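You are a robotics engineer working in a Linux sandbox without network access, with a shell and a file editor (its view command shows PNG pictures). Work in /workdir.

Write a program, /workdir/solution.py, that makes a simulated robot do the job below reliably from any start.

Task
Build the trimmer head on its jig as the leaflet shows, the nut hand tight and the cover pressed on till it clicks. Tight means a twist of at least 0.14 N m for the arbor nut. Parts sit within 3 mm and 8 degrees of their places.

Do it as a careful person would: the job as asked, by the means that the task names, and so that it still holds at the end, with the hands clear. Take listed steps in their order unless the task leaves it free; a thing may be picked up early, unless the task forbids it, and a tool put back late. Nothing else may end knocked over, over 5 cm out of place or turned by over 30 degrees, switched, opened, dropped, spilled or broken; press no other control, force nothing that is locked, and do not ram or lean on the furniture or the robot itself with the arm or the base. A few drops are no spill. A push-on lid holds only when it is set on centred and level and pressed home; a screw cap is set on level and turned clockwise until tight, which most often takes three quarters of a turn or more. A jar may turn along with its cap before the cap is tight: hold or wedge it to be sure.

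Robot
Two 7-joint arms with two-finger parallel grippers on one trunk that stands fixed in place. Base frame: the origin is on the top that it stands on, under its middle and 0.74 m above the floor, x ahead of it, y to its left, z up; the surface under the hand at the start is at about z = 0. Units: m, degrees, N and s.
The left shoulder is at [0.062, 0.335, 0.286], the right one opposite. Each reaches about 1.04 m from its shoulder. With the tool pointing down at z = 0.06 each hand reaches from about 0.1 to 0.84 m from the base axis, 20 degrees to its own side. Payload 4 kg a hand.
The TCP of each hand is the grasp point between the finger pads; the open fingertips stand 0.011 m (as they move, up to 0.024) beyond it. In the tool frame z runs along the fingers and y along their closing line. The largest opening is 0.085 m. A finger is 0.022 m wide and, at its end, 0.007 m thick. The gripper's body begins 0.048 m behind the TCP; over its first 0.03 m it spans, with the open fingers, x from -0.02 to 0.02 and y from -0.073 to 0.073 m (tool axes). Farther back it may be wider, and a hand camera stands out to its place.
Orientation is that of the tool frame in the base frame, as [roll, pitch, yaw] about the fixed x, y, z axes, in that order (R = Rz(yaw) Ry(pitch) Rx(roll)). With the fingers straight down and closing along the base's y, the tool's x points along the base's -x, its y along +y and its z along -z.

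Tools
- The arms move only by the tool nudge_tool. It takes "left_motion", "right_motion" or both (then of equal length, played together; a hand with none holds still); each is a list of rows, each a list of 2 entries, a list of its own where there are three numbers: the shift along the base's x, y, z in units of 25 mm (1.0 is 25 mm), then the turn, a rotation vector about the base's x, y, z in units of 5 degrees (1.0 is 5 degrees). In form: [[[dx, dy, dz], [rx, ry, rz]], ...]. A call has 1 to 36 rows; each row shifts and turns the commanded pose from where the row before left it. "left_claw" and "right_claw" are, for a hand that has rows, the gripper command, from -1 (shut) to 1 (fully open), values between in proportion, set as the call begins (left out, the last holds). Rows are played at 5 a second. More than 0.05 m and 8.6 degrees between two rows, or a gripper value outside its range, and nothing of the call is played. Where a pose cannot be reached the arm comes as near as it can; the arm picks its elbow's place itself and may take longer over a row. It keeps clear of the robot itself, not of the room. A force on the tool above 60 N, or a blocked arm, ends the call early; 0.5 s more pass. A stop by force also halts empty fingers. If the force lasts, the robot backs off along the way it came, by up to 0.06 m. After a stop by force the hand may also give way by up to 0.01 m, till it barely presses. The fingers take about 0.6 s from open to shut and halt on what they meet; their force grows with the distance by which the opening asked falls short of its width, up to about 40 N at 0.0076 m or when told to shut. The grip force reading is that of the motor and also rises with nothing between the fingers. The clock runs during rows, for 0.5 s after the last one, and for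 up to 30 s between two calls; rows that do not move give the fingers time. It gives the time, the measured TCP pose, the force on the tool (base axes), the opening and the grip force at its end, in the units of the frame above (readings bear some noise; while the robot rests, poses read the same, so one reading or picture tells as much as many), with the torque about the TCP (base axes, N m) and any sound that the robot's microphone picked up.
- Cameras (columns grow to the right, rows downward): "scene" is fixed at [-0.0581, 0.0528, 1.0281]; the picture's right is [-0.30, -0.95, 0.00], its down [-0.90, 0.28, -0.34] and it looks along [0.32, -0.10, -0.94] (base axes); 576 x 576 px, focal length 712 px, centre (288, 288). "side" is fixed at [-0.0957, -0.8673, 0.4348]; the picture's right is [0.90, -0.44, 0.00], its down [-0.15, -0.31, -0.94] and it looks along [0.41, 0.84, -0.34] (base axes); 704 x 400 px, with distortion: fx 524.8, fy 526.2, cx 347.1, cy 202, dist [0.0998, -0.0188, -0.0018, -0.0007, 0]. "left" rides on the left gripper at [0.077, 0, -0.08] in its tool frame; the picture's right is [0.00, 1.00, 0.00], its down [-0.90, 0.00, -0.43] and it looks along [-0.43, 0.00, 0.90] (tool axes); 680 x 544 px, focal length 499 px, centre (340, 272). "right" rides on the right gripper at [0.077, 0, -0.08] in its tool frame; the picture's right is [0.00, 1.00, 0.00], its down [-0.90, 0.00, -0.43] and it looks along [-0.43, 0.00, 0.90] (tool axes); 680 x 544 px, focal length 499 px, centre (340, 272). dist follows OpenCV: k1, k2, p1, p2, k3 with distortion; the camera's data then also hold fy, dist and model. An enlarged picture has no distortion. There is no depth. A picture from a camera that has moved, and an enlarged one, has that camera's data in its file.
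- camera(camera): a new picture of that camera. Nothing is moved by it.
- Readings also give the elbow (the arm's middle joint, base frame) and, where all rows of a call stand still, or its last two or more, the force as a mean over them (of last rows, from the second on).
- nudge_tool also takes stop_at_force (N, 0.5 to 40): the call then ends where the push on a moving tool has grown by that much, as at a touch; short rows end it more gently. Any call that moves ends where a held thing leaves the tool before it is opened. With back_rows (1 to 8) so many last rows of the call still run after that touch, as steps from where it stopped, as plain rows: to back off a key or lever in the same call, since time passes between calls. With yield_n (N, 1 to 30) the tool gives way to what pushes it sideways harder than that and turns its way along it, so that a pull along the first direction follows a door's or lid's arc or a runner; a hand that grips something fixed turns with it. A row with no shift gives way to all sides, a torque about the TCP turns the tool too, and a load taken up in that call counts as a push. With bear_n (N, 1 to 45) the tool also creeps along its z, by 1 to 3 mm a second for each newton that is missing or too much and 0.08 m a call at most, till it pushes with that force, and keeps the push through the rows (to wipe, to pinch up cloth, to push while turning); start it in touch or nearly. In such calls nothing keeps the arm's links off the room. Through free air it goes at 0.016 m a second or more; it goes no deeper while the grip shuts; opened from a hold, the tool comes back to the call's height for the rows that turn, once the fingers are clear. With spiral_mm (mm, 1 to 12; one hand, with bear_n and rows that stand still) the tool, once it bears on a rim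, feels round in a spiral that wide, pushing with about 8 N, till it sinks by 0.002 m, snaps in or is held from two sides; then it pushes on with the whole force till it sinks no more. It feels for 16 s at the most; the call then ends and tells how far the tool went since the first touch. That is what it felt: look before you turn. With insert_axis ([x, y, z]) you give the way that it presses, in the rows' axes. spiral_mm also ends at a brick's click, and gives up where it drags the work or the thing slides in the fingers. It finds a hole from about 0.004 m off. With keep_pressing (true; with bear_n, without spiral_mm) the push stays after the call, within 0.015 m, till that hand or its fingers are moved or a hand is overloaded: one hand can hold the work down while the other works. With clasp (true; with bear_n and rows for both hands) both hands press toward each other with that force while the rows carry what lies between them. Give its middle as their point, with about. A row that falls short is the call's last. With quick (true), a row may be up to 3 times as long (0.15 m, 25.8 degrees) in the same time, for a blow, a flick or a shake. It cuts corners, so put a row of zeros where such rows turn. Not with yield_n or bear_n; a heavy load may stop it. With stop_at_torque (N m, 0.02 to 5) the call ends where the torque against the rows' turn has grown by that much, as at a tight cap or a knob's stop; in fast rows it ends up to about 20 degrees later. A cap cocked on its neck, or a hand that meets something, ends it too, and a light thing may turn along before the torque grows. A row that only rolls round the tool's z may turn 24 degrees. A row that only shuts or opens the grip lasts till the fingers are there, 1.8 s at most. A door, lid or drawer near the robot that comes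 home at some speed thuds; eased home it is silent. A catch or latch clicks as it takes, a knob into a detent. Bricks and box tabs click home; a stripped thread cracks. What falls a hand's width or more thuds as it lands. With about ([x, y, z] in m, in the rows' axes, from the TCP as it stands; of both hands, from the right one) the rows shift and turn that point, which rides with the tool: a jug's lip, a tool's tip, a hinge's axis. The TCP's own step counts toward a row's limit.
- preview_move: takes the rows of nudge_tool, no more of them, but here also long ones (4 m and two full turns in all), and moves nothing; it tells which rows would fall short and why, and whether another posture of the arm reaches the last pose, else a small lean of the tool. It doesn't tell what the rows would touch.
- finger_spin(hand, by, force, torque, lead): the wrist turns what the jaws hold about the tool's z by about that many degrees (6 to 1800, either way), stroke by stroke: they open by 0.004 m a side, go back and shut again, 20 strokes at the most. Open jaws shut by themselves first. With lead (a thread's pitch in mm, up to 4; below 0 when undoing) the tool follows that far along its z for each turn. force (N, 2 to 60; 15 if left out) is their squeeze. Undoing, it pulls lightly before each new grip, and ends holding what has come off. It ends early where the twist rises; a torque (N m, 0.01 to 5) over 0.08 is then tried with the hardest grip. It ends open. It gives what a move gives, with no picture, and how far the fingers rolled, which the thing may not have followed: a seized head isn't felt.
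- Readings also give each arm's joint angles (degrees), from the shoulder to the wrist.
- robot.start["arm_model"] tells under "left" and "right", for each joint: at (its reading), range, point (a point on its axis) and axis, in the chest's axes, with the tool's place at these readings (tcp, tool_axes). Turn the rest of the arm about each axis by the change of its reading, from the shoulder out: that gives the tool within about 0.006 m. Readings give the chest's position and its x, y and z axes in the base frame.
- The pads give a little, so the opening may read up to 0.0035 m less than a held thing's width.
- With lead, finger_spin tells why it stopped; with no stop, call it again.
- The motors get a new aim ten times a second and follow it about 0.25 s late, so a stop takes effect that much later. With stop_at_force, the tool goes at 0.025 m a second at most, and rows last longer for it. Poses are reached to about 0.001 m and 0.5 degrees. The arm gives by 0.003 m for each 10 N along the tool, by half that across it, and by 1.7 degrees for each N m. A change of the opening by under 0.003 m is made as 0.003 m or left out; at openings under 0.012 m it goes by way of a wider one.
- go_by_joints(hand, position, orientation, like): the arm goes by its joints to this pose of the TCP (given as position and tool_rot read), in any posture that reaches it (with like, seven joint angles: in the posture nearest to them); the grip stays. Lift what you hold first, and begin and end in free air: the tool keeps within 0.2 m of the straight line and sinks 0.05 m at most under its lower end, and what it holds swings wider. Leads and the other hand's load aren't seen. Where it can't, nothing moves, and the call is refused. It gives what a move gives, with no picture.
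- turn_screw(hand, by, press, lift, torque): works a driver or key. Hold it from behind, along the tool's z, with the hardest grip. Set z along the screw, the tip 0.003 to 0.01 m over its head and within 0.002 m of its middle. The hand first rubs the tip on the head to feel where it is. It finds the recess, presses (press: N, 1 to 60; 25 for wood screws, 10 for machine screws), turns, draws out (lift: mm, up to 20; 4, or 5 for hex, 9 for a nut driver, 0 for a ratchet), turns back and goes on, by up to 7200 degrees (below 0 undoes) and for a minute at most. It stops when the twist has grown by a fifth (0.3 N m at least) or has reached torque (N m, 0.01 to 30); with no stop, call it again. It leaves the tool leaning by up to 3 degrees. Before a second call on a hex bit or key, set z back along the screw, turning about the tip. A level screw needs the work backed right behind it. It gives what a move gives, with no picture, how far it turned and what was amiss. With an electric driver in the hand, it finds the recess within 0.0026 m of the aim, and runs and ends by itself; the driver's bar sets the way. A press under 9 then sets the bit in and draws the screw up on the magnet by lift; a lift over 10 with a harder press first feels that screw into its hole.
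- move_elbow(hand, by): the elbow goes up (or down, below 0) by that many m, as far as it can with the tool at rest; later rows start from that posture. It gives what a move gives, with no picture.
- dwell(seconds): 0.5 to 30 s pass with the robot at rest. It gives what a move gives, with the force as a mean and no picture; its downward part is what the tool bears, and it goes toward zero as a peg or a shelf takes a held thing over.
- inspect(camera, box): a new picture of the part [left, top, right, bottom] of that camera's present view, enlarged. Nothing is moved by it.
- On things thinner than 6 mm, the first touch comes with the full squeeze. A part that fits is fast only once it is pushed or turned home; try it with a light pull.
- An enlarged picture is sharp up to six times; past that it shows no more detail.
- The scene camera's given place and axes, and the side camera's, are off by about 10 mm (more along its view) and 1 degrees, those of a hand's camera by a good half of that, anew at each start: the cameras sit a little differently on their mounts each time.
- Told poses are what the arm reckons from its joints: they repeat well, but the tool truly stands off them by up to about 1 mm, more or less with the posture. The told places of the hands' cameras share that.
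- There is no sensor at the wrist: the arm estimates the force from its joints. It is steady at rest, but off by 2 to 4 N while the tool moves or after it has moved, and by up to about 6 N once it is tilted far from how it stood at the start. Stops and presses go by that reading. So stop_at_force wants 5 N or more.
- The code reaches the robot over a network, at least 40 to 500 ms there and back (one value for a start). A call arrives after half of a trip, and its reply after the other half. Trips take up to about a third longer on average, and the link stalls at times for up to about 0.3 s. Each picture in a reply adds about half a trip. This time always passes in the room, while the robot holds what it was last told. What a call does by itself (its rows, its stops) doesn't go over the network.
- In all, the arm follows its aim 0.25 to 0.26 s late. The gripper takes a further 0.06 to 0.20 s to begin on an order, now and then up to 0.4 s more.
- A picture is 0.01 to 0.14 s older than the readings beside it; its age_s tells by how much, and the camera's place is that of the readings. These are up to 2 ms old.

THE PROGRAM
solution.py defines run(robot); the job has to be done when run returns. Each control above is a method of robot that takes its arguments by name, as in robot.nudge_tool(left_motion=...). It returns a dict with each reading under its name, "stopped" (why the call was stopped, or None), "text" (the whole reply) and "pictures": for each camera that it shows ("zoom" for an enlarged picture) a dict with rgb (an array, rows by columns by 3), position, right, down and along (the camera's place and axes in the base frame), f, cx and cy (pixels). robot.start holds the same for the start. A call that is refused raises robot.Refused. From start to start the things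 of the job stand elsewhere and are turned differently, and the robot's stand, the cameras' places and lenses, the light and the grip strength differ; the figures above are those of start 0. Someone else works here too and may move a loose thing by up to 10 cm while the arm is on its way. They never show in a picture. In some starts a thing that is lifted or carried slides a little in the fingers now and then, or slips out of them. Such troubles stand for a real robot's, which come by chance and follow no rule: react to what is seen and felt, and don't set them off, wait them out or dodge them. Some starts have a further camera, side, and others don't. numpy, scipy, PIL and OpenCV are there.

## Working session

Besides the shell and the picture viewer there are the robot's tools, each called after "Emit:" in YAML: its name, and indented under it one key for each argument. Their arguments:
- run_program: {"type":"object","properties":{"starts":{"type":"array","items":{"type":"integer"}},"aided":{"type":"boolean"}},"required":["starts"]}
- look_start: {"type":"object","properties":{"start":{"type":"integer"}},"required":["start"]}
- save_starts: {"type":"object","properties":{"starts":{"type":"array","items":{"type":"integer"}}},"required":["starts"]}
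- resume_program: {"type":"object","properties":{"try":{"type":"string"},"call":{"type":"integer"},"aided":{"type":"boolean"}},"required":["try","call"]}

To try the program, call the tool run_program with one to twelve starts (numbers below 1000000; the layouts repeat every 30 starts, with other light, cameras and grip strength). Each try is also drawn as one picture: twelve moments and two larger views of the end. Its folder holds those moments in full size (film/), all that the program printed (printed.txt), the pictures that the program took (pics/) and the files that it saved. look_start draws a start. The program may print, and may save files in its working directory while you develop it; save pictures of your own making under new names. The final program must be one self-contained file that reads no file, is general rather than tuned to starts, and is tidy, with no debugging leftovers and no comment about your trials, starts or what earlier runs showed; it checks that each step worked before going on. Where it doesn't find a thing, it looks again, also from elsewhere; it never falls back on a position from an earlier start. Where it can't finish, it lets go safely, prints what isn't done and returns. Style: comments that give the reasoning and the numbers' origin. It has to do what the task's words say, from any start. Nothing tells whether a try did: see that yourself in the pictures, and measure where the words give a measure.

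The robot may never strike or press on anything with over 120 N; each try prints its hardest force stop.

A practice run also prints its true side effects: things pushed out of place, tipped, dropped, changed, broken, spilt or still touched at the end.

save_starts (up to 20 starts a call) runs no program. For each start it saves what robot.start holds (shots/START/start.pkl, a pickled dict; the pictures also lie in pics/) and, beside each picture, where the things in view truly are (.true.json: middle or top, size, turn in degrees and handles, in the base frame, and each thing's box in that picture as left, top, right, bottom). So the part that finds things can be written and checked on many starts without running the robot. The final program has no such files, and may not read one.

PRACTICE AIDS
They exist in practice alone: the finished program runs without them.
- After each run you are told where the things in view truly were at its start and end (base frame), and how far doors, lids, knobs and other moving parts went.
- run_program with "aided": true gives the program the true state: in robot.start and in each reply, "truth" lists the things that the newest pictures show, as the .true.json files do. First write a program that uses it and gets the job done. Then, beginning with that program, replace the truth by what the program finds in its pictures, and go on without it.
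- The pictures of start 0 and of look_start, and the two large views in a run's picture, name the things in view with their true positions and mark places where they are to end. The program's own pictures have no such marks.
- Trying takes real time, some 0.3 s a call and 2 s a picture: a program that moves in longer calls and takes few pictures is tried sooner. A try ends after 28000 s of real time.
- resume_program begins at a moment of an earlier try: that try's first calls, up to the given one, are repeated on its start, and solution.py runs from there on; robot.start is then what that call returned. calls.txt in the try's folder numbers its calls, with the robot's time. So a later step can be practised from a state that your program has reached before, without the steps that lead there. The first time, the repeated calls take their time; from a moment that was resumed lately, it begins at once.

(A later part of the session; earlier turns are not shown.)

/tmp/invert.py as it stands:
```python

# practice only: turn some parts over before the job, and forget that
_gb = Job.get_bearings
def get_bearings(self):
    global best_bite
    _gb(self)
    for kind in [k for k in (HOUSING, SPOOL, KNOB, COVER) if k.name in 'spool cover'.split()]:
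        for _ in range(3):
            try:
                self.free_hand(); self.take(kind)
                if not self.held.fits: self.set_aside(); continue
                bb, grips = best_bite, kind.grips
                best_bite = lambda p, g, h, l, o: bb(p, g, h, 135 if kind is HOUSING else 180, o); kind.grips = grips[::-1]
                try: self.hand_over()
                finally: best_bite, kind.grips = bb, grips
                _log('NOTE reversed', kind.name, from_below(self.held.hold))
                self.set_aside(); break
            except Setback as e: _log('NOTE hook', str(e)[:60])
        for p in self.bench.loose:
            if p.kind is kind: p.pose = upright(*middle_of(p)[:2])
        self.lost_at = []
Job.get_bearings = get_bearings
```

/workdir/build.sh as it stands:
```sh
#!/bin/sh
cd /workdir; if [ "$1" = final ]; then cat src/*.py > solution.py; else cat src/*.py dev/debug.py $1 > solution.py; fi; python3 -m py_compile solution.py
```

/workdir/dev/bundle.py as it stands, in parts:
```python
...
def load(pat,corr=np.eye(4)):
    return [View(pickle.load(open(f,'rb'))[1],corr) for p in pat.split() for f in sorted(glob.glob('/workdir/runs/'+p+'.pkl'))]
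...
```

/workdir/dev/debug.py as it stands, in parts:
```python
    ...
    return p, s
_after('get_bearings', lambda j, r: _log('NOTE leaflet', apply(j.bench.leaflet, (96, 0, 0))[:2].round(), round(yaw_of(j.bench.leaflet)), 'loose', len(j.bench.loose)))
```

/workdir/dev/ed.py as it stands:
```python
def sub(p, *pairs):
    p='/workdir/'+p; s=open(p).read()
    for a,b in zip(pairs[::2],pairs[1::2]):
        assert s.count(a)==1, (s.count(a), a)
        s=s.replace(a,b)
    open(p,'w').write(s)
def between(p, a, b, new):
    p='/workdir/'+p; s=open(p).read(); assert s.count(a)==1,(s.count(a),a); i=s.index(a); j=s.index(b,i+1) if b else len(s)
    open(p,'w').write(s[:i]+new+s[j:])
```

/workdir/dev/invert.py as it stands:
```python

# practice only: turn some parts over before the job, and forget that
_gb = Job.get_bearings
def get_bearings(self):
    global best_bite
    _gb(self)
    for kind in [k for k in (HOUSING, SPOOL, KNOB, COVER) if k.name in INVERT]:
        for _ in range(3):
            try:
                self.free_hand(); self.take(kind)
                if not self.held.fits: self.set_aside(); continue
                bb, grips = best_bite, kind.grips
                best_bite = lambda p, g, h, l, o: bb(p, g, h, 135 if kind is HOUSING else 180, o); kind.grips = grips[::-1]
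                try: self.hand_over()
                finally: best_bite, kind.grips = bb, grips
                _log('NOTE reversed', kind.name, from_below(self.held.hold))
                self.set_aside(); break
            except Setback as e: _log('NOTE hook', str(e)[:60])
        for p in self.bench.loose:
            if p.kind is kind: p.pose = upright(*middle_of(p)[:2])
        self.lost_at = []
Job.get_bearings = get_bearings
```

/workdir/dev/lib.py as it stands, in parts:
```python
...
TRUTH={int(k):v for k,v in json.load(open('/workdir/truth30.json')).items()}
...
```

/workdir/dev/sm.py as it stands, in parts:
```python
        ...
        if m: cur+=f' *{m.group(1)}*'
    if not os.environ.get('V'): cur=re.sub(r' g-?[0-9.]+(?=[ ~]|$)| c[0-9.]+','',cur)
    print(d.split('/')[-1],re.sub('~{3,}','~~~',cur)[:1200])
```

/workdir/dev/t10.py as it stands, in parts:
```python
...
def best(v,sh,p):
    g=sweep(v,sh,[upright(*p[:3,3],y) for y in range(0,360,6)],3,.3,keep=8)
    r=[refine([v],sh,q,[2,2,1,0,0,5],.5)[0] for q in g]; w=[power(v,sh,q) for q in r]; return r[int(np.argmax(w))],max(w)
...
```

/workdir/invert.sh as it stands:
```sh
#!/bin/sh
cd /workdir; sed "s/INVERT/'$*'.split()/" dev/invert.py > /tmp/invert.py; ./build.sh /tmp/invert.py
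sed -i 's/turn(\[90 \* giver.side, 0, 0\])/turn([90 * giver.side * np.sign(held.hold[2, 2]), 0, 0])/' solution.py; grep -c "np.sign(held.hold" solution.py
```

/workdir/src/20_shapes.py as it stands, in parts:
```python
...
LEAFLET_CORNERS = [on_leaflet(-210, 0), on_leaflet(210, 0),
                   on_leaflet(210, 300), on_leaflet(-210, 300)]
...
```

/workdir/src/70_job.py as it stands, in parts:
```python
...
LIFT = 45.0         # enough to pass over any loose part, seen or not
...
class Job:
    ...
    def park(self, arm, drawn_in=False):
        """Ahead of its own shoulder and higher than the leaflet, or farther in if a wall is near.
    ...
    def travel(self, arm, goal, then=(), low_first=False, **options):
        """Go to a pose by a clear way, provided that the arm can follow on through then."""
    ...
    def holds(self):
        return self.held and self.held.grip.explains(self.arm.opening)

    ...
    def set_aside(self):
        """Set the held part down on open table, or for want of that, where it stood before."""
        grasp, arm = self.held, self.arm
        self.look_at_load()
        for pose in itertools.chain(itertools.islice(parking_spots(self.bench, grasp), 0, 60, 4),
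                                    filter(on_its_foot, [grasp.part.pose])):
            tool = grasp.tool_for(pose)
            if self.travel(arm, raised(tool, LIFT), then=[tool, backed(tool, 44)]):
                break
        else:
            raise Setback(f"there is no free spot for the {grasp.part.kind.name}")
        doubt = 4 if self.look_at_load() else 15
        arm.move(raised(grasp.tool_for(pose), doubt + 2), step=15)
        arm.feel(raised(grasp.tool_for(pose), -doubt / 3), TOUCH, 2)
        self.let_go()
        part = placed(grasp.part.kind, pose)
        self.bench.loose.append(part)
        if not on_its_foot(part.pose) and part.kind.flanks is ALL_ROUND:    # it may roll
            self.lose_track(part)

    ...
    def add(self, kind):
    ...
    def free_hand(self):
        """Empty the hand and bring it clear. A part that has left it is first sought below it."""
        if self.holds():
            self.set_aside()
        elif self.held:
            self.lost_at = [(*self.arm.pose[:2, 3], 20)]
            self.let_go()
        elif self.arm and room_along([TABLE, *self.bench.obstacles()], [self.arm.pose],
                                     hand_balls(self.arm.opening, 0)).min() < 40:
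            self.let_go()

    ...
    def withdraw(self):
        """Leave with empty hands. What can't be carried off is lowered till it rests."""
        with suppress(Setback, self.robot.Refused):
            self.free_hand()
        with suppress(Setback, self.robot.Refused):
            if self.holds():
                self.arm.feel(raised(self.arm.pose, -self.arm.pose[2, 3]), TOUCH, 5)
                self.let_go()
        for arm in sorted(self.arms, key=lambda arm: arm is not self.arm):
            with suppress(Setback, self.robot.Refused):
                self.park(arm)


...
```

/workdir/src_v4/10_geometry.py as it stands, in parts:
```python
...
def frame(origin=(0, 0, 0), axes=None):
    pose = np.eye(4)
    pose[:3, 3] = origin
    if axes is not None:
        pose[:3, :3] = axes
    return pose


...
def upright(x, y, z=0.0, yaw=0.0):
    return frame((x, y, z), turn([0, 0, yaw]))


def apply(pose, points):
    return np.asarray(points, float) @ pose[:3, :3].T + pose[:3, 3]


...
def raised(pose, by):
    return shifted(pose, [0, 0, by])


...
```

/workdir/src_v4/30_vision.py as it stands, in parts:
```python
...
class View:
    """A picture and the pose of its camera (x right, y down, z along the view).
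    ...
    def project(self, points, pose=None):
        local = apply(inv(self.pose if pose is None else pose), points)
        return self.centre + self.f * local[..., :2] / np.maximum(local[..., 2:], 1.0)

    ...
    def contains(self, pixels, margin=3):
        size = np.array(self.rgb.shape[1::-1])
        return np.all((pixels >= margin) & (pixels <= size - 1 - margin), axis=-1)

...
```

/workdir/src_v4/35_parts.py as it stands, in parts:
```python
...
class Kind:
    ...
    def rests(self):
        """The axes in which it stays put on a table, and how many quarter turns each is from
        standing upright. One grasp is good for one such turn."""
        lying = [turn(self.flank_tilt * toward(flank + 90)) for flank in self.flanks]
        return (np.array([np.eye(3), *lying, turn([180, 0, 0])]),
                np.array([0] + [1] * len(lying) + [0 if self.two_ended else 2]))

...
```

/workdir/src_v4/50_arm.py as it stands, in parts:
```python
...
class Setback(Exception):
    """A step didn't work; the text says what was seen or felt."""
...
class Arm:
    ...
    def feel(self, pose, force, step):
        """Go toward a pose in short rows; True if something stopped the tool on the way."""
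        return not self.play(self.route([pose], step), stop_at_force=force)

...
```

Emit:
run_program:
  starts: [149,148]

```text
start 149: the program ran to its end; ended at 1039 s after 1187 calls; force stops 0; side effects: none; picture: runs/048_start149/film.png
truly, at the start (base frame, m): head housing middle [0.588, 0.136, 0.018], turned 97.0 degrees; line eyelet middle [0.284, -0.032, 0.008], turned -155.0 degrees; line eyelet middle [0.563, 0.034, 0.008], turned -37.0 degrees; head spring middle [0.646, 0.014, 0.012], turned -114.0 degrees; wound spool middle [0.422, -0.126, 0.018], turned -88.0 degrees; bump knob middle [0.244, 0.202, 0.014], turned -45.0 degrees; arbor nut middle [0.292, 0.119, 0.008], turned -138.0 degrees; head cover middle [0.226, -0.129, 0.01], turned -170.0 degrees; leaflet middle [0.528, -0.299, 0.133], turned -175.0 degrees
truly, at the end (base frame, m): head housing middle [0.588, 0.136, 0.018], turned 97.0 degrees; line eyelet middle [0.284, -0.032, 0.008], turned -155.0 degrees; line eyelet middle [0.563, 0.034, 0.008], turned -37.0 degrees; head spring middle [0.646, 0.014, 0.012], turned -114.0 degrees; wound spool middle [0.404, 0.17, 0.018], turned -116.0 degrees; bump knob middle [0.244, 0.202, 0.014], turned -45.0 degrees; arbor nut middle [0.292, 0.119, 0.008], turned -138.0 degrees; head cover middle [0.353, 0.051, 0.01], turned 162.0 degrees; leaflet middle [0.528, -0.299, 0.133], turned -175.0 degrees
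Trying again, as there is no free spot for the cover.
Trying again, as there is no free spot for the cover.
Stopped, as there is no free spot for the cover. Not fitted: housing, nut, eyelet, eyelet, spring, spool, knob, cover.

start 148: the program ran to its end; ended at 860 s after 637 calls; force stops 0; side effects: none; picture: runs/048_start148/film.png
truly, at the start (base frame, m): head housing middle [0.404, 0.216, 0.018], turned 50.0 degrees; line eyelet middle [0.546, -0.258, 0.008], turned 11.0 degrees; line eyelet middle [0.177, 0.09, 0.008], turned 92.0 degrees; head spring middle [0.145, 0.212, 0.012], turned -118.0 degrees; wound spool middle [0.221, -0.057, 0.018], turned -152.0 degrees; bump knob middle [0.098, -0.185, 0.014], turned 74.0 degrees; arbor nut middle [0.145, 0.038, 0.008], turned -39.0 degrees; head cover middle [0.376, -0.159, 0.01], turned -36.0 degrees; leaflet middle [0.617, 0.112, 0.133], turned -92.0 degrees
truly, at the end (base frame, m): head housing middle [0.355, 0.0, 0.063], turned 90.0 degrees; line eyelet middle [0.355, -0.047, 0.073], turned 91.0 degrees; line eyelet middle [0.355, 0.048, 0.073], turned 89.0 degrees; head spring middle [0.355, 0.0, 0.061], turned -118.0 degrees; wound spool middle [0.355, 0.0, 0.071], turned -92.0 degrees; bump knob middle [0.356, -0.001, 0.091], turned 74.0 degrees; arbor nut middle [0.355, 0.0, 0.061], turned -48.0 degrees; head cover middle [0.355, 0.0, 0.086], turned -66.0 degrees; leaflet middle [0.617, 0.112, 0.133], turned -92.0 degrees
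The trimmer head is built.
```

```bash
cd /workdir && sed -i 's/giver.side/arm.side/g' invert.sh; python3 dev/sm.py 048 | cut -c1-900; grep -n "^\. " runs/048_start149/log.txt | tail -14 | cut -c1-170;  grep -n "no way" runs/048_start149/log.txt | tail -150 | awk 'NR%25==1' | cut -c1-230
```

```text
048_start148  <25:leaflet [613. 113.] -1 loose 8> spo:l8~~~ <77:hook the spool can't be held out to the other hand> spo:l8~~~ <138:hook the spool can't be held out to the other hand> spo:l8~~~ <199:hook the spool can't be held out to the other hand> cov:r8~~~ <259:hook the cover can't be held out to the other hand> cov:r8~~~ <319:hook the cover can't be held out to the other hand> cov:r8~~~ <381:hook the cover can't be held out to the other hand> hou:r4 | nut:r7 | eye:r8 L.60 | eye:r8 | spr:r27 | spo:l8 | kno:l28 | cov:l8 *snap* |
048_start149  <31:leaflet [ 527. -299.] -85 loose 8> spo:r8~~~ <85:hook the spool can't be held out to the other hand> spo:r8~~~ <145:hook the spool can't be held out to the other hand> spo:r8~~~ <205:hook the spool can't be held out to the other hand> cov:l8~~~ <268:hook the other hand can't get at the cover>~~~ <414:hook there is no free spot for the cover>~~~ <560:hook there is no free spot for the cover>~~~
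219:. l 250.7 settle/move [ 225.1 -128.9 45.1] h-75 t0 F [1. 1. 1.] w68.4
220:. l 252.3 get_bearings/feel [ 226. -129.5 29.8] h-75 t0 F [-1. 0. 3.] w68.4
221:. l 254.2 set_jaws/stay [ 226.2 -129.9 30.2] h-75 t0 F [-0. 0. 5.] w51.4
222:. l 256.8 get_bearings/move [ 226.3 -129.2 73.4] h-75 t0 F [1. 2. 2.] w51.4
223:. l 263.3 travel/cruise [501.6 318.3 440.6] h0 t0 F [2. 2. 2.] w51.4 J[ -6 19 -12 59 4 102 -5] E16
224:. l 268.5 travel/cruise [400.9 99.7 398.8] h-75 t90 F [1. 2. 3.] w51.4 J[ 82 70 72 59 25 118 71] E-397
1141:. l 1018.5 withdraw/feel [400.6 99.6 218.1] h-75 t90 F [0. 2. 3.] w51.1
1142:. l 1022.9 withdraw/feel [400.3 99.5 136.7] h-75 t90 F [0. 2. 2.] w51.1 {'stopped': 'touch'}
1143:. l 1024.7 set_jaws/stay [400.4 99.7 136.7] h-75 t90 F [0. 2. 2.] w61.1
1144:. l 1025.6 withdraw/let_go [401.2 83.7 136.3] h-75 t90 F [1. 4. 3.] w61.1 {'reach': ['left hand out of reach, approached as far as the arm can: row 1 (row 1: joint 6
1145:. l 1030.8 travel/cruise [501.7 318.1 441.7] h-0 t0 F [0. 2. 0.] w61.1 J[ 42 32 84 61 -34 112 28] E-148
1146:. l 1032.2 unwind/cruise [376.4 334.7 395.6] h-0 t0 F [1. 2. 2.] w61.1 J[ 80 20 110 92 -19 95 30] E-150
1147:. l 1038.0 unwind/take_posture [376.8 334.8 395.2] h0 t0 F [2. 4. 0.] w61.1 J[ 7 0 8 90 0 90 1] E0
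1148:. l 1039.4 unwind/cruise [501.2 317.8 442.1] h-0 t0 F [1. 2. 1.] w61.1 J[ 7 18 9 59 -2 102 1] E-16
990:no way l 5 [ 225. -130. 75.] h-75 t1 left hand would fall short: row 2, 3, 4, 5, 6, 7, 8, 9, 10, 11, 12 (row 2: joint 6 at its end (1 is at the shoulder); short by 0.039 m and 12.0 degrees; another posture of the arm reaches t
1016:no way l 5 [ 314. -131. 75.] h-105 t0 left hand would fall short: row 2, 3, 4, 5, 6, 7, 8 (row 2: joint 6 at its end (1 is at the shoulder); short by 0.021 m and 7.0 degrees; another posture of the arm reaches the last pose)
1041:no way l 4 [ 345. -131. 75.] h-45 t0 left hand would fall short: row 1, 2, 3, 4, 5, 6, 7, 8, 9 (row 1: joint 6 at its end (1 is at the shoulder); short by 0.006 m and 4.0 degrees; another posture of the arm reaches the last p
1066:no way l 4 [ 344. -131. 75.] h165 t0 left hand would fall short: row 1, 2, 3 (row 1: joint 6 at its end (1 is at the shoulder); short by 0.011 m and 4.0 degrees; another posture of the arm reaches the last pose)
1091:no way l 5 [614. -71. 75.] h-105 t0 left hand would fall short: row 1, 2, 3, 4, 5, 6, 7, 8, 9, 10, 11, 12 (row 1: joint 6 at its end (1 is at the shoulder); short by 0.016 m and 0.0 degrees; another posture of the arm reaches
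1116:no way l 5 [ 585. -101. 75.] h105 t0 left hand would fall short: row 2, 3, 4, 5, 6, 7, 8, 9, 10, 11, 12, 13, 14, 15, 16, 17, 18, 19, 20, 21, 22 (row 2: joint 6 at its end (1 is at the shoulder); short by 0.003 m and 3.0 degre
```

```bash
cd /workdir && python3 - <<'E'
exec(open('dev/ed.py').read())
sub('src/70_job.py', '''        else:
            raise Setback(f"there is no free spot''', '''        else:
            self.park(arm)      # from there, in an easy posture, another try may find a way
            raise Setback(f"there is no free spot''',
'''        """Leave with empty hands. What can't be carried off is lowered till it rests."""''',
'''        """Leave with empty hands. What has no spot is lowered till it rests where it came from."""''',
'''            if self.holds():
                self.arm.feel(''', '''            if self.holds():
                self.travel(self.arm, raised(self.held.tool, LIFT))
                self.arm.feel(''')
E
./invert.sh spool cover
```

```text
1
```

Emit:
run_program:
  starts: [149,151]

```text
start 149: the program ran to its end; ended at 942 s after 467 calls; force stops 0; side effects: none; picture: runs/049_start149/film.png
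truly, at the start (base frame, m): head housing middle [0.588, 0.136, 0.018], turned 97.0 degrees; line eyelet middle [0.284, -0.032, 0.008], turned -155.0 degrees; line eyelet middle [0.563, 0.034, 0.008], turned -37.0 degrees; head spring middle [0.646, 0.014, 0.012], turned -114.0 degrees; wound spool middle [0.422, -0.126, 0.018], turned -88.0 degrees; bump knob middle [0.244, 0.202, 0.014], turned -45.0 degrees; arbor nut middle [0.292, 0.119, 0.008], turned -138.0 degrees; head cover middle [0.226, -0.129, 0.01], turned -170.0 degrees; leaflet middle [0.528, -0.299, 0.133], turned -175.0 degrees
truly, at the end (base frame, m): head housing middle [0.45, -0.005, 0.063], turned -179.0 degrees; line eyelet middle [0.402, -0.006, 0.073], turned -179.0 degrees; line eyelet middle [0.498, -0.004, 0.073], turned 1.0 degrees; head spring middle [0.45, -0.005, 0.061], turned -114.0 degrees; wound spool middle [0.45, -0.005, 0.071], turned -91.0 degrees; bump knob middle [0.45, -0.005, 0.091], turned -45.0 degrees; arbor nut middle [0.45, -0.005, 0.061], turned -137.0 degrees; head cover middle [0.45, -0.005, 0.086], turned 38.0 degrees; leaflet middle [0.528, -0.299, 0.133], turned -175.0 degrees
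The trimmer head is built.

start 151: the program ran to its end; ended at 1086 s after 551 calls; force stops 0; side effects: none; picture: runs/049_start151/film.png
truly, at the start (base frame, m): head housing middle [0.723, -0.032, 0.018], turned 120.0 degrees; line eyelet middle [0.479, -0.07, 0.008], turned 38.0 degrees; line eyelet middle [0.305, 0.093, 0.008], turned -122.0 degrees; head spring middle [0.687, 0.134, 0.012], turned -149.0 degrees; wound spool middle [0.388, 0.154, 0.018], turned -5.0 degrees; bump knob middle [0.579, 0.221, 0.014], turned -27.0 degrees; arbor nut middle [0.534, 0.151, 0.008], turned -84.0 degrees; head cover middle [0.197, 0.008, 0.01], turned 67.0 degrees; leaflet middle [0.63, -0.226, 0.133], turned 178.0 degrees
truly, at the end (base frame, m): head housing middle [0.55, -0.006, 0.063], turned 177.0 degrees; line eyelet middle [0.598, -0.008, 0.073], turned -2.0 degrees; line eyelet middle [0.502, -0.003, 0.073], turned 178.0 degrees; head spring middle [0.551, -0.005, 0.061], turned -149.0 degrees; wound spool middle [0.55, -0.005, 0.071], turned -162.0 degrees; bump knob middle [0.551, -0.005, 0.091], turned -27.0 degrees; arbor nut middle [0.55, -0.005, 0.061], turned -93.0 degrees; head cover middle [0.55, -0.006, 0.086], turned 146.0 degrees; leaflet middle [0.63, -0.226, 0.133], turned 178.0 degrees
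The trimmer head is built.
```

```bash
cd /workdir && python3 dev/sm.py 049 | cut -c1-900; grep -h -A3 "hand_over/let_go" runs/049*/log.txt | grep load
```

```text
049_start149  <31:leaflet [ 526. -300.] -86 loose 8> spo:r8 <56:reversed spool True> cov:l8 <86:reversed cover True> hou:l4 | nut:r7 | eye:l7 | eye:r8 SP | spr:l7 | spo:l8 x180/.83v82 spo:l155 | kno:r8 | cov:r8 x177/.59v53 cov:r156 *snap* |
049_start151  <27:leaflet [ 631. -223.] -92 loose 8> spo:l8 <51:reversed spool True> <54:hook the part has slipped from the right hand> x179/.63v63 spo:r155 L.64 x179/.67v81 spo:r155 cov:l8 <126:reversed cover True> L.59 hou:r11 SP | nut:l7 | eye:l7 SP | eye:l107 eye:l7 SP | spr:l5 | spo:l8 x180/.75v74 spo:l155 | kno:l4 | cov:r8 x178/.56v65 cov:r156 L.59 *snap* |
load [ -0.2 -0.1 12. 179.9 -0.4 0. ] 0.66 #5
load [ -0.7 37.6 -10.2 179. 0. -105. ] 0.75 #11
load [ -0.6 -0.2 -49.4 0.1 0.1 90. ] 0.69 #48
load [ 1.5 -0.4 -29.9 -0.1 0.6 90. ] 0.87 #65
load [ -0.4 -0.5 10.5 179.6 0.4 -60. ] 0.81 #5
load [ -0.8 37.5 -9.9 179.7 0.1 -90. ] 0.73 #26
load [ -0.3 -0.4 -49.9 -0.2 0.1 120. ] 0.71 #67
load [ 0.6 -0. -31.3 -0. -0.6 -150. ] 0.88 #84
```

```bash
cd /workdir && ls pics | grep -i leaf; ls shots | wc -l; ls shots/60 shots/60/pics; python3 - <<'E'
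exec(open('/workdir/dev/lib.py').read())
T=[]
for s in range(60,138):
    try: st=pickle.load(open(f'shots/{s}/start.pkl','rb'))
    except Exception as e: continue
    lf=[t for t in (TRUTH[s%30] if isinstance(TRUTH[s%30],list) else [])]
    break
print(type(TRUTH[0]), str(TRUTH[0])[:600])
E
```

```text
110
shots/60:
pics
start.pkl

shots/60/pics:
000_left.json
000_left.png
000_left.true.json
000_right.json
000_right.png
000_right.true.json
000_scene.json
000_scene.png
000_scene.true.json
000_side.json
000_side.png
000_side.true.json
<class 'list'> [{'name': 'head housing', 'centre': [0.246, 0.149, 0.018], 'size': [0.099, 0.104, 0.036], 'yaw': 158.0, 'tilt': 0, 'foot_top_z': [0.0, 0.036], 'box': [330, 0, 468, 54]}, {'name': 'line eyelet', 'centre': [0.215, -0.301, 0.008], 'size': [0.007, 0.018, 0.016], 'yaw': 174.0, 'tilt': 0, 'foot_top_z': [0.0, 0.016]}, {'name': 'line eyelet', 'centre': [0.383, 0.088, 0.008], 'size': [0.007, 0.018, 0.016], 'yaw': 132.0, 'tilt': 0, 'foot_top_z': [0.0, 0.016], 'box': [308, 148, 329, 173]}, {'name': 'head spring', 'centre': [0.143, 0.293, 0.012], 'size': [0.034, 0.034, 0.024], 'yaw': -135.0, 'tilt': 0, 'f
```

```bash
cd /workdir && cat > /tmp/t9.py <<'E'
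exec(open('/workdir/dev/lib.py').read())
out=[]
for d in sorted(glob.glob('runs/047*')):
    l=next(l for l in open(d+'/log.txt') if l.startswith('NOTE leaflet')); x,y,yaw=map(float,re.findall(r'-?[0-9.]+',l)[:3]); L=upright(x,y,0,yaw)@frame((-96,0,0))
    C=apply(L,LEAFLET_CORNERS); best=(0,None)
    for j in glob.glob(d+'/pics/*.json'):
        if 'true' in j or 'side' in j: continue
        J=json.load(open(j)); 
        if 'f' not in J: continue
        J['rgb']=np.zeros((int(2*J['cy']) if 'zoom' not in j else 1,int(2*J['cx']) if 'zoom' not in j else 1,3),np.uint8)
        if 'zoom' in j: continue
        v=View(J); p=v.project(C)
        if v.contains(p,-25).all() and (apply(inv(v.pose),C)[:,2]>50).all():
            a=cv2.contourArea(p.astype(np.float32))
            if a>best[0]: best=(a,j,p)
    if best[1]:
        H=cv2.getPerspectiveTransform(best[2].astype(np.float32),np.float32([[700,500],[0,500],[0,0],[700,0]]))
        out.append((best[0],d,cv2.warpPerspective(cv2.imread(best[1].replace('.json','.png')),H,(700,500))))
out.sort(key=lambda o:-o[0]); print([(int(a),d[-3:]) for a,d,_ in out])
I=[o[2] for o in out[:4]]; cv2.imwrite('pics/m.png',np.vstack([np.hstack(I[:2]),np.hstack(I[2:])]))
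E
python3 /tmp/t9.py
```

```text
[(55515, '148'), (42754, '145'), (39393, '150'), (36675, '142'), (35412, '147'), (35091, '144'), (31975, '141')]
```

View /workdir/pics/m.png

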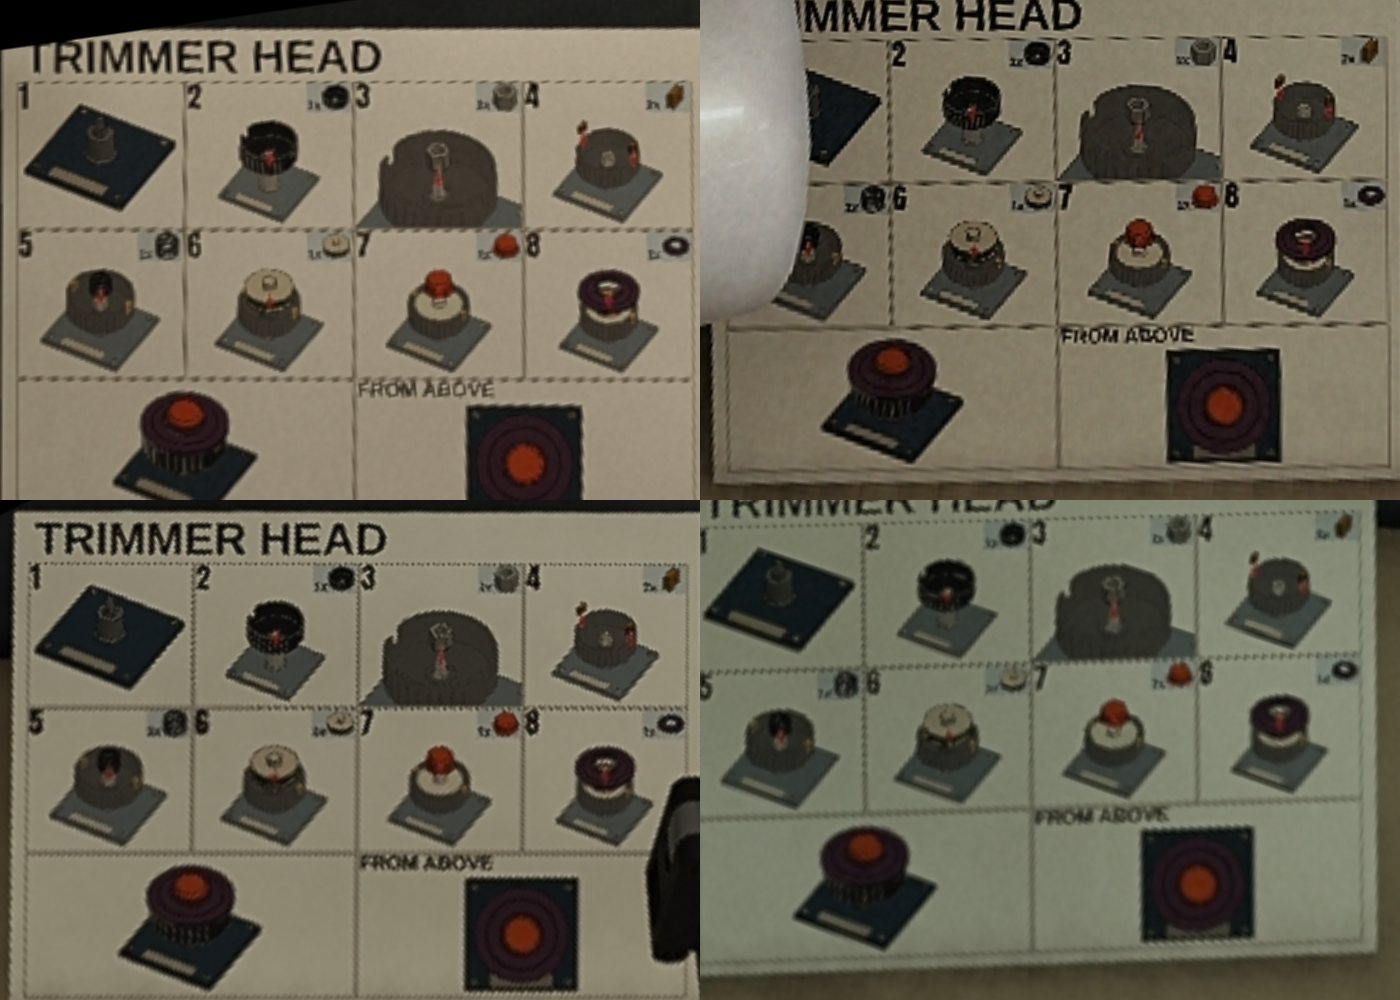

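```bash
cd /workdir && cat > dev/lint.py <<'E'
import ast,glob,collections,builtins
src=''.join(open(f).read() for f in sorted(glob.glob('/workdir/src/*.py')))
for f in sorted(glob.glob('/workdir/src/*.py')):
    for i,l in enumerate(open(f),1):
        if len(l.rstrip('\n'))>100 or l.rstrip('\n')!=l.rstrip(): print(f[13:],i,l.rstrip())
t=ast.parse(src); used=collections.Counter(); defs=set()
for n in ast.walk(t):
    if isinstance(n,ast.Name): (used.update([n.id]) if isinstance(n.ctx,ast.Load) else defs.add(n.id))
    elif isinstance(n,ast.Attribute): (used.update([n.attr]) if isinstance(n.ctx,ast.Load) else defs.add(n.attr))
    elif isinstance(n,(ast.FunctionDef,ast.ClassDef)): defs.add(n.name)
    elif isinstance(n,ast.alias): defs.add(n.asname or n.name)
    elif isinstance(n,ast.arg): defs.add(n.arg)
    elif isinstance(n,ast.ExceptHandler) and n.name: defs.add(n.name)
print('unused',[d for d in defs if not used[d]])
print('undefined',{n.id for n in ast.walk(t) if isinstance(n,ast.Name) and n.id not in defs and not hasattr(builtins,n.id)})
for fn in ast.walk(t):
    if isinstance(fn,ast.FunctionDef):
        L={n.id for n in ast.walk(fn) if isinstance(n,ast.Name) and isinstance(n.ctx,ast.Load)}
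        S={n.id for n in ast.walk(fn) if isinstance(n,ast.Name) and isinstance(n.ctx,ast.Store)}|{a.arg for a in fn.args.args}
        if S-L-{'_','self'}: print('local',fn.name,S-L-{'_','self'})
E
python3 dev/lint.py; ./build.sh
```

```text
35_parts.py 209                        Grip(43, (90, 270), 0, 6, offset=30.3, least=4, fits=False)],    # hole to wall
50_arm.py 207         """Swing the elbow inward by 20 degrees of joint travel, over which the tool barely strays."""
60_plan.py 96             bite = tilt < MOST_LEAN and slope < 0.75 and best_bite(part, grip, heading, lean, others)
70_job.py 287         short = np.clip(finger_tip(grasp.grip.width) - apply(grasp.hold, shape.hull)[:, 2].min() + 6,
unused ['__init__', '_', 'run']
undefined set()
local solid {'x'}
local solid {'x', 'y'}
local solid {'x', 'y'}
local solid {'x', 'y'}
```

Emit:
run_program:
  starts: [152,153,154,155,156,157,158,159,160,161,162,163]

```text
start 152: the program ran to its end; ended at 513 s after 276 calls; force stops 0; side effects: none; picture: runs/050_start152/film.png
truly, at the start (base frame, m): head housing middle [0.341, 0.262, 0.018], turned -124.0 degrees; line eyelet middle [0.167, -0.006, 0.008], turned 33.0 degrees; line eyelet middle [0.504, -0.088, 0.008], turned -149.0 degrees; head spring middle [0.236, 0.043, 0.012], turned -61.0 degrees; wound spool middle [0.353, -0.079, 0.018], turned -81.0 degrees; bump knob middle [0.163, -0.139, 0.014], turned -27.0 degrees; arbor nut middle [0.271, 0.131, 0.008], turned -12.0 degrees; head cover middle [0.378, -0.218, 0.01], turned -114.0 degrees; leaflet middle [0.655, 0.049, 0.133], turned -93.0 degrees
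truly, at the end (base frame, m): head housing middle [0.355, 0.05, 0.063], turned -90.0 degrees; line eyelet middle [0.355, 0.097, 0.073], turned 90.0 degrees; line eyelet middle [0.356, 0.002, 0.073], turned -90.0 degrees; head spring middle [0.355, 0.049, 0.061], turned -61.0 degrees; wound spool middle [0.355, 0.049, 0.071], turned -81.0 degrees; bump knob middle [0.355, 0.049, 0.091], turned -27.0 degrees; arbor nut middle [0.355, 0.05, 0.061], turned -17.0 degrees; head cover middle [0.355, 0.05, 0.086], turned -114.0 degrees
The trimmer head is built.

start 153: the program ran to its end; ended at 588 s after 293 calls; force stops 0; side effects: none; picture: runs/050_start153/film.png
truly, at the start (base frame, m): head housing middle [0.132, 0.018, 0.018], turned 180.0 degrees; line eyelet middle [0.303, -0.254, 0.008], turned 100.0 degrees; line eyelet middle [0.4, -0.178, 0.008], turned 56.0 degrees; head spring middle [0.447, 0.14, 0.012], turned 69.0 degrees; wound spool middle [0.436, -0.257, 0.018], turned -176.0 degrees; bump knob middle [0.459, -0.055, 0.014], turned -69.0 degrees; arbor nut middle [0.172, 0.191, 0.008], turned -35.0 degrees; head cover middle [0.253, -0.413, 0.01], turned 98.0 degrees; leaflet middle [0.651, -0.146, 0.133], turned -85.0 degrees
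truly, at the end (base frame, m): head housing middle [0.355, -0.1, 0.063], turned 92.0 degrees; line eyelet middle [0.356, -0.148, 0.073], turned 92.0 degrees; line eyelet middle [0.354, -0.053, 0.073], turned 91.0 degrees; head spring middle [0.356, -0.1, 0.061], turned 70.0 degrees; wound spool middle [0.355, -0.1, 0.071], turned -176.0 degrees; bump knob middle [0.356, -0.1, 0.091], turned -68.0 degrees; arbor nut middle [0.355, -0.1, 0.061], turned -33.0 degrees; head cover middle [0.355, -0.1, 0.086], turned 99.0 degrees; leaflet middle [0.651, -0.146, 0.133], turned -85.0 degrees
The trimmer head is built.

start 154: the program ran to its end; ended at 719 s after 383 calls; force stops 0; side effects: none; picture: runs/050_start154/film.png
truly, at the start (base frame, m): head housing middle [0.175, 0.109, 0.018], turned -165.0 degrees; line eyelet middle [0.401, 0.013, 0.008], turned 46.0 degrees; line eyelet middle [0.222, -0.083, 0.008], turned 59.0 degrees; head spring middle [0.251, 0.379, 0.012], turned -115.0 degrees; wound spool middle [0.34, -0.173, 0.018], turned -85.0 degrees; bump knob middle [0.2, -0.177, 0.014], turned -3.0 degrees; arbor nut middle [0.232, -0.282, 0.008], turned -88.0 degrees; head cover middle [0.345, -0.394, 0.01], turned -160.0 degrees; leaflet middle [0.569, 0.073, 0.133], turned -99.0 degrees
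truly, at the end (base frame, m): head housing middle [0.305, -0.05, 0.063], turned -90.0 degrees; line eyelet middle [0.305, -0.002, 0.073], turned 90.0 degrees; line eyelet middle [0.305, -0.098, 0.073], turned 90.0 degrees; head spring middle [0.305, -0.05, 0.061], turned -80.0 degrees; wound spool middle [0.305, -0.05, 0.071], turned -85.0 degrees; bump knob middle [0.306, -0.05, 0.091], turned -3.0 degrees; arbor nut middle [0.305, -0.05, 0.061], turned -93.0 degrees; head cover middle [0.305, -0.05, 0.086], turned -159.0 degrees; leaflet middle [0.569, 0.073, 0.133], turned -99.0 degrees
The trimmer head is built.

start 155: the program ran to its end; ended at 2800 s after 1965 calls; force stops 0; side effects: none; picture: runs/050_start155/film.png
truly, at the start (base frame, m): head housing middle [0.588, 0.052, 0.018], turned -29.0 degrees; line eyelet middle [0.141, -0.134, 0.008], turned 65.0 degrees; line eyelet middle [0.486, 0.187, 0.008], turned -40.0 degrees; head spring middle [0.667, 0.17, 0.012], turned -48.0 degrees; wound spool middle [0.222, -0.069, 0.018], turned 92.0 degrees; bump knob middle [0.351, 0.084, 0.014], turned 104.0 degrees; arbor nut middle [0.527, -0.172, 0.008], turned -112.0 degrees; head cover middle [0.199, 0.196, 0.01], turned -137.0 degrees; leaflet middle [0.522, -0.331, 0.133], turned -180.0 degrees
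truly, at the end (base frame, m): head housing middle [0.45, -0.005, 0.063], turned -2.0 degrees; line eyelet middle [0.141, -0.134, 0.008], turned 65.0 degrees; line eyelet middle [0.486, 0.187, 0.008], turned -40.0 degrees; head spring middle [0.667, 0.17, 0.012], turned -48.0 degrees; wound spool middle [0.222, -0.069, 0.018], turned 92.0 degrees; bump knob middle [0.351, 0.084, 0.014], turned 104.0 degrees; arbor nut middle [0.527, -0.172, 0.008], turned -112.0 degrees; head cover middle [0.199, 0.196, 0.01], turned -137.0 degrees; leaflet middle [0.522, -0.331, 0.133], turned -180.0 degrees
Trying again, as the nut is nowhere to be seen.
Trying again, as the nut is nowhere to be seen.
Trying again, as the nut is nowhere to be seen.
Trying again, as the nut is nowhere to be seen.
Trying again, as the nut is nowhere to be seen.
Trying again, as the nut is nowhere to be seen.
Trying again, as the nut is nowhere to be seen.
Trying again, as the nut is nowhere to be seen.
Trying again, as the nut is nowhere to be seen.
Stopped, as the nut is nowhere to be seen. Not fitted: nut, eyelet, eyelet, spring, spool, knob, cover.

start 156: the program ran to its end; ended at 595 s after 288 calls; force stops 0; side effects: none; picture: runs/050_start156/film.png
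truly, at the start (base frame, m): head housing middle [0.29, 0.117, 0.018], turned 158.0 degrees; line eyelet middle [0.278, -0.32, 0.008], turned -157.0 degrees; line eyelet middle [0.265, -0.017, 0.008], turned 125.0 degrees; head spring middle [0.213, -0.085, 0.012], turned -179.0 degrees; wound spool middle [0.228, -0.23, 0.018], turned -90.0 degrees; bump knob middle [0.298, -0.389, 0.014], turned 145.0 degrees; arbor nut middle [0.432, -0.128, 0.008], turned -157.0 degrees; head cover middle [0.483, -0.328, 0.01], turned -144.0 degrees; leaflet middle [0.668, -0.001, 0.133], turned -89.0 degrees
truly, at the end (base frame, m): head housing middle [0.355, -0.05, 0.063], turned 90.0 degrees; line eyelet middle [0.355, -0.098, 0.073], turned -90.0 degrees; line eyelet middle [0.355, -0.002, 0.073], turned 90.0 degrees; head spring middle [0.356, -0.05, 0.061], turned -179.0 degrees; wound spool middle [0.356, -0.05, 0.071], turned -90.0 degrees; bump knob middle [0.356, -0.05, 0.091], turned 143.0 degrees; arbor nut middle [0.355, -0.05, 0.061], turned -152.0 degrees; head cover middle [0.355, -0.05, 0.086], turned -143.0 degrees
The trimmer head is built.

start 157: the program ran to its end; ended at 700 s after 370 calls; force stops 0; side effects: none; picture: runs/050_start157/film.png
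truly, at the start (base frame, m): head housing middle [0.349, 0.227, 0.018], turned -32.0 degrees; line eyelet middle [0.441, -0.135, 0.008], turned 91.0 degrees; line eyelet middle [0.098, -0.058, 0.008], turned 135.0 degrees; head spring middle [0.149, 0.24, 0.012], turned -145.0 degrees; wound spool middle [0.167, -0.236, 0.018], turned 59.0 degrees; bump knob middle [0.247, 0.055, 0.014], turned -107.0 degrees; arbor nut middle [0.112, -0.003, 0.008], turned 47.0 degrees; head cover middle [0.427, -0.332, 0.01], turned -114.0 degrees; leaflet middle [0.617, 0.117, 0.133], turned -83.0 degrees
truly, at the end (base frame, m): head housing middle [0.355, 0.0, 0.063], turned -90.0 degrees; line eyelet middle [0.355, -0.048, 0.073], turned 90.0 degrees; line eyelet middle [0.355, 0.048, 0.073], turned 90.0 degrees; head spring middle [0.356, -0.001, 0.061], turned -150.0 degrees; wound spool middle [0.356, 0.0, 0.071], turned 59.0 degrees; bump knob middle [0.356, 0.0, 0.091], turned -108.0 degrees; arbor nut middle [0.355, 0.0, 0.061], turned 29.0 degrees; head cover middle [0.355, 0.0, 0.086], turned -110.0 degrees; leaflet middle [0.617, 0.117, 0.133], turned -83.0 degrees
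Trying again, as the spring is no longer under the hand.
Trying again, as the cover is no longer under the hand.
The trimmer head is built.

start 158: the program ran to its end; ended at 550 s after 285 calls; force stops 0; side effects: none; picture: runs/050_start158/film.png
truly, at the start (base frame, m): head housing middle [0.315, 0.227, 0.018], turned 104.0 degrees; line eyelet middle [0.237, 0.122, 0.008], turned 100.0 degrees; line eyelet middle [0.357, -0.176, 0.008], turned 94.0 degrees; head spring middle [0.054, 0.217, 0.012], turned 142.0 degrees; wound spool middle [0.225, -0.116, 0.018], turned 161.0 degrees; bump knob middle [0.233, -0.237, 0.014], turned -114.0 degrees; arbor nut middle [0.179, 0.246, 0.008], turned 33.0 degrees; head cover middle [0.406, -0.261, 0.01], turned 1.0 degrees; leaflet middle [0.548, 0.106, 0.133], turned -93.0 degrees
truly, at the end (base frame, m): head housing middle [0.255, 0.05, 0.063], turned 91.0 degrees; line eyelet middle [0.254, 0.098, 0.073], turned 91.0 degrees; line eyelet middle [0.256, 0.003, 0.073], turned 91.0 degrees; head spring middle [0.255, 0.05, 0.061], turned 85.0 degrees; wound spool middle [0.255, 0.05, 0.071], turned 161.0 degrees; bump knob middle [0.256, 0.05, 0.091], turned -115.0 degrees; arbor nut middle [0.255, 0.05, 0.061], turned 27.0 degrees; head cover middle [0.255, 0.05, 0.086], turned 1.0 degrees; leaflet middle [0.548, 0.106, 0.133], turned -93.0 degrees
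The trimmer head is built.

start 159: the program ran to its end; ended at 764 s after 412 calls; force stops 0; side effects: none; picture: runs/050_start159/film.png
truly, at the start (base frame, m): head housing middle [0.406, 0.262, 0.018], turned 132.0 degrees; line eyelet middle [0.237, -0.084, 0.008], turned -131.0 degrees; line eyelet middle [0.38, -0.164, 0.008], turned 45.0 degrees; head spring middle [0.223, 0.159, 0.012], turned 5.0 degrees; wound spool middle [0.414, -0.042, 0.018], turned 144.0 degrees; bump knob middle [0.272, -0.191, 0.014], turned -32.0 degrees; arbor nut middle [0.204, 0.246, 0.008], turned -179.0 degrees; head cover middle [0.517, -0.226, 0.01], turned -158.0 degrees; leaflet middle [0.635, 0.237, 0.133], turned -96.0 degrees
truly, at the end (base frame, m): head housing middle [0.355, 0.1, 0.063], turned 91.0 degrees; line eyelet middle [0.354, 0.147, 0.073], turned -90.0 degrees; line eyelet middle [0.355, 0.052, 0.073], turned 91.0 degrees; head spring middle [0.355, 0.1, 0.061], turned 8.0 degrees; wound spool middle [0.355, 0.1, 0.071], turned 145.0 degrees; bump knob middle [0.356, 0.1, 0.091], turned -28.0 degrees; arbor nut middle [0.355, 0.1, 0.061], turned 177.0 degrees; head cover middle [0.355, 0.1, 0.086], turned -157.0 degrees; leaflet middle [0.635, 0.237, 0.133], turned -96.0 degrees
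Trying again, as the part has slipped from the left hand.
Trying again, as the spool is no longer under the hand.
The trimmer head is built.

start 160: the program ran to its end; ended at 749 s after 343 calls; force stops 0; side effects: none; picture: runs/050_start160/film.png
truly, at the start (base frame, m): head housing middle [0.888, 0.041, 0.018], turned -106.0 degrees; line eyelet middle [0.474, 0.223, 0.008], turned -19.0 degrees; line eyelet middle [0.519, 0.13, 0.008], turned 176.0 degrees; head spring middle [0.775, 0.18, 0.012], turned -76.0 degrees; wound spool middle [0.651, 0.093, 0.018], turned -27.0 degrees; bump knob middle [0.421, 0.003, 0.014], turned -50.0 degrees; arbor nut middle [0.66, -0.124, 0.008], turned 26.0 degrees; head cover middle [0.32, 0.233, 0.01], turned -101.0 degrees; leaflet middle [0.719, -0.287, 0.133], turned 169.0 degrees
truly, at the end (base frame, m): head housing middle [0.55, -0.006, 0.063], turned -180.0 degrees; line eyelet middle [0.598, -0.006, 0.073], turned 0.0 degrees; line eyelet middle [0.502, -0.006, 0.073], turned -180.0 degrees; head spring middle [0.55, -0.005, 0.061], turned -76.0 degrees; wound spool middle [0.549, -0.005, 0.072], turned -27.0 degrees; bump knob middle [0.549, -0.005, 0.092], turned -50.0 degrees; arbor nut middle [0.55, -0.005, 0.061], turned 27.0 degrees; head cover middle [0.55, -0.006, 0.086], turned -100.0 degrees; leaflet middle [0.719, -0.287, 0.133], turned 169.0 degrees
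The trimmer head is built.

start 161: the program ran to its end; ended at 754 s after 323 calls; force stops 0; side effects: none; picture: runs/050_start161/film.png
truly, at the start (base frame, m): head housing middle [0.346, 0.364, 0.018], turned -154.0 degrees; line eyelet middle [0.315, 0.003, 0.008], turned 123.0 degrees; line eyelet middle [0.3, -0.157, 0.008], turned -141.0 degrees; head spring middle [0.311, 0.214, 0.012], turned -96.0 degrees; wound spool middle [0.177, 0.032, 0.018], turned -5.0 degrees; bump knob middle [0.131, -0.165, 0.014], turned -151.0 degrees; arbor nut middle [0.126, 0.143, 0.008], turned 112.0 degrees; head cover middle [0.485, -0.17, 0.01], turned -176.0 degrees; leaflet middle [0.592, 0.213, 0.133], turned -86.0 degrees
truly, at the end (base frame, m): head housing middle [0.306, 0.1, 0.063], turned 90.0 degrees; line eyelet middle [0.305, 0.147, 0.073], turned 90.0 degrees; line eyelet middle [0.305, 0.052, 0.073], turned -89.0 degrees; head spring middle [0.306, 0.1, 0.061], turned -96.0 degrees; wound spool middle [0.306, 0.1, 0.071], turned -5.0 degrees; bump knob middle [0.306, 0.1, 0.091], turned -150.0 degrees; arbor nut middle [0.305, 0.1, 0.061], turned 102.0 degrees; head cover middle [0.306, 0.1, 0.086], turned -176.0 degrees; leaflet middle [0.592, 0.213, 0.133], turned -86.0 degrees
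Trying again, as the part has slipped from the left hand.
The trimmer head is built.

start 162: the program ran to its end; ended at 826 s after 390 calls; force stops 0; side effects: none; picture: runs/050_start162/film.png
truly, at the start (base frame, m): head housing middle [0.296, 0.287, 0.018], turned 114.0 degrees; line eyelet middle [0.124, -0.088, 0.008], turned 95.0 degrees; line eyelet middle [0.387, 0.052, 0.008], turned -15.0 degrees; head spring middle [0.152, 0.332, 0.012], turned -122.0 degrees; wound spool middle [0.135, 0.117, 0.018], turned 120.0 degrees; bump knob middle [0.308, -0.021, 0.014], turned -106.0 degrees; arbor nut middle [0.37, -0.009, 0.008], turned 113.0 degrees; head cover middle [0.293, -0.217, 0.01], turned -76.0 degrees; leaflet middle [0.588, 0.064, 0.133], turned -102.0 degrees
truly, at the end (base frame, m): head housing middle [0.306, 0.1, 0.063], turned 90.0 degrees; line eyelet middle [0.306, 0.052, 0.073], turned 90.0 degrees; line eyelet middle [0.306, 0.147, 0.073], turned 90.0 degrees; head spring middle [0.306, 0.1, 0.061], turned -121.0 degrees; wound spool middle [0.306, 0.1, 0.071], turned 121.0 degrees; bump knob middle [0.306, 0.1, 0.091], turned -100.0 degrees; arbor nut middle [0.305, 0.1, 0.061], turned 133.0 degrees; head cover middle [0.306, 0.1, 0.086], turned -77.0 degrees; leaflet middle [0.588, 0.064, 0.133], turned -102.0 degrees
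Trying again, as the part has slipped from the left hand.
Trying again, as the part has slipped from the left hand.
Trying again, as the spring is no longer under the hand.
The trimmer head is built.

start 163: the program ran to its end; ended at 526 s after 268 calls; force stops 0; side effects: none; picture: runs/050_start163/film.png
truly, at the start (base frame, m): head housing middle [0.334, 0.296, 0.018], turned 118.0 degrees; line eyelet middle [0.43, -0.283, 0.008], turned 69.0 degrees; line eyelet middle [0.267, -0.21, 0.008], turned 98.0 degrees; head spring middle [0.171, 0.202, 0.012], turned -1.0 degrees; wound spool middle [0.107, -0.059, 0.018], turned -101.0 degrees; bump knob middle [0.253, -0.111, 0.014], turned -114.0 degrees; arbor nut middle [0.295, -0.289, 0.008], turned -157.0 degrees; head cover middle [0.423, -0.395, 0.01], turned 14.0 degrees; leaflet middle [0.584, 0.063, 0.133], turned -91.0 degrees
truly, at the end (base frame, m): head housing middle [0.355, 0.0, 0.063], turned 90.0 degrees; line eyelet middle [0.355, -0.048, 0.073], turned 89.0 degrees; line eyelet middle [0.356, 0.048, 0.073], turned 90.0 degrees; head spring middle [0.355, 0.0, 0.061], turned -1.0 degrees; wound spool middle [0.355, 0.0, 0.071], turned -101.0 degrees; bump knob middle [0.355, -0.001, 0.091], turned -114.0 degrees; arbor nut middle [0.355, 0.0, 0.061], turned -152.0 degrees; head cover middle [0.355, 0.0, 0.086], turned 14.0 degrees; leaflet middle [0.584, 0.063, 0.133], turned -91.0 degrees
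The trimmer head is built.
```

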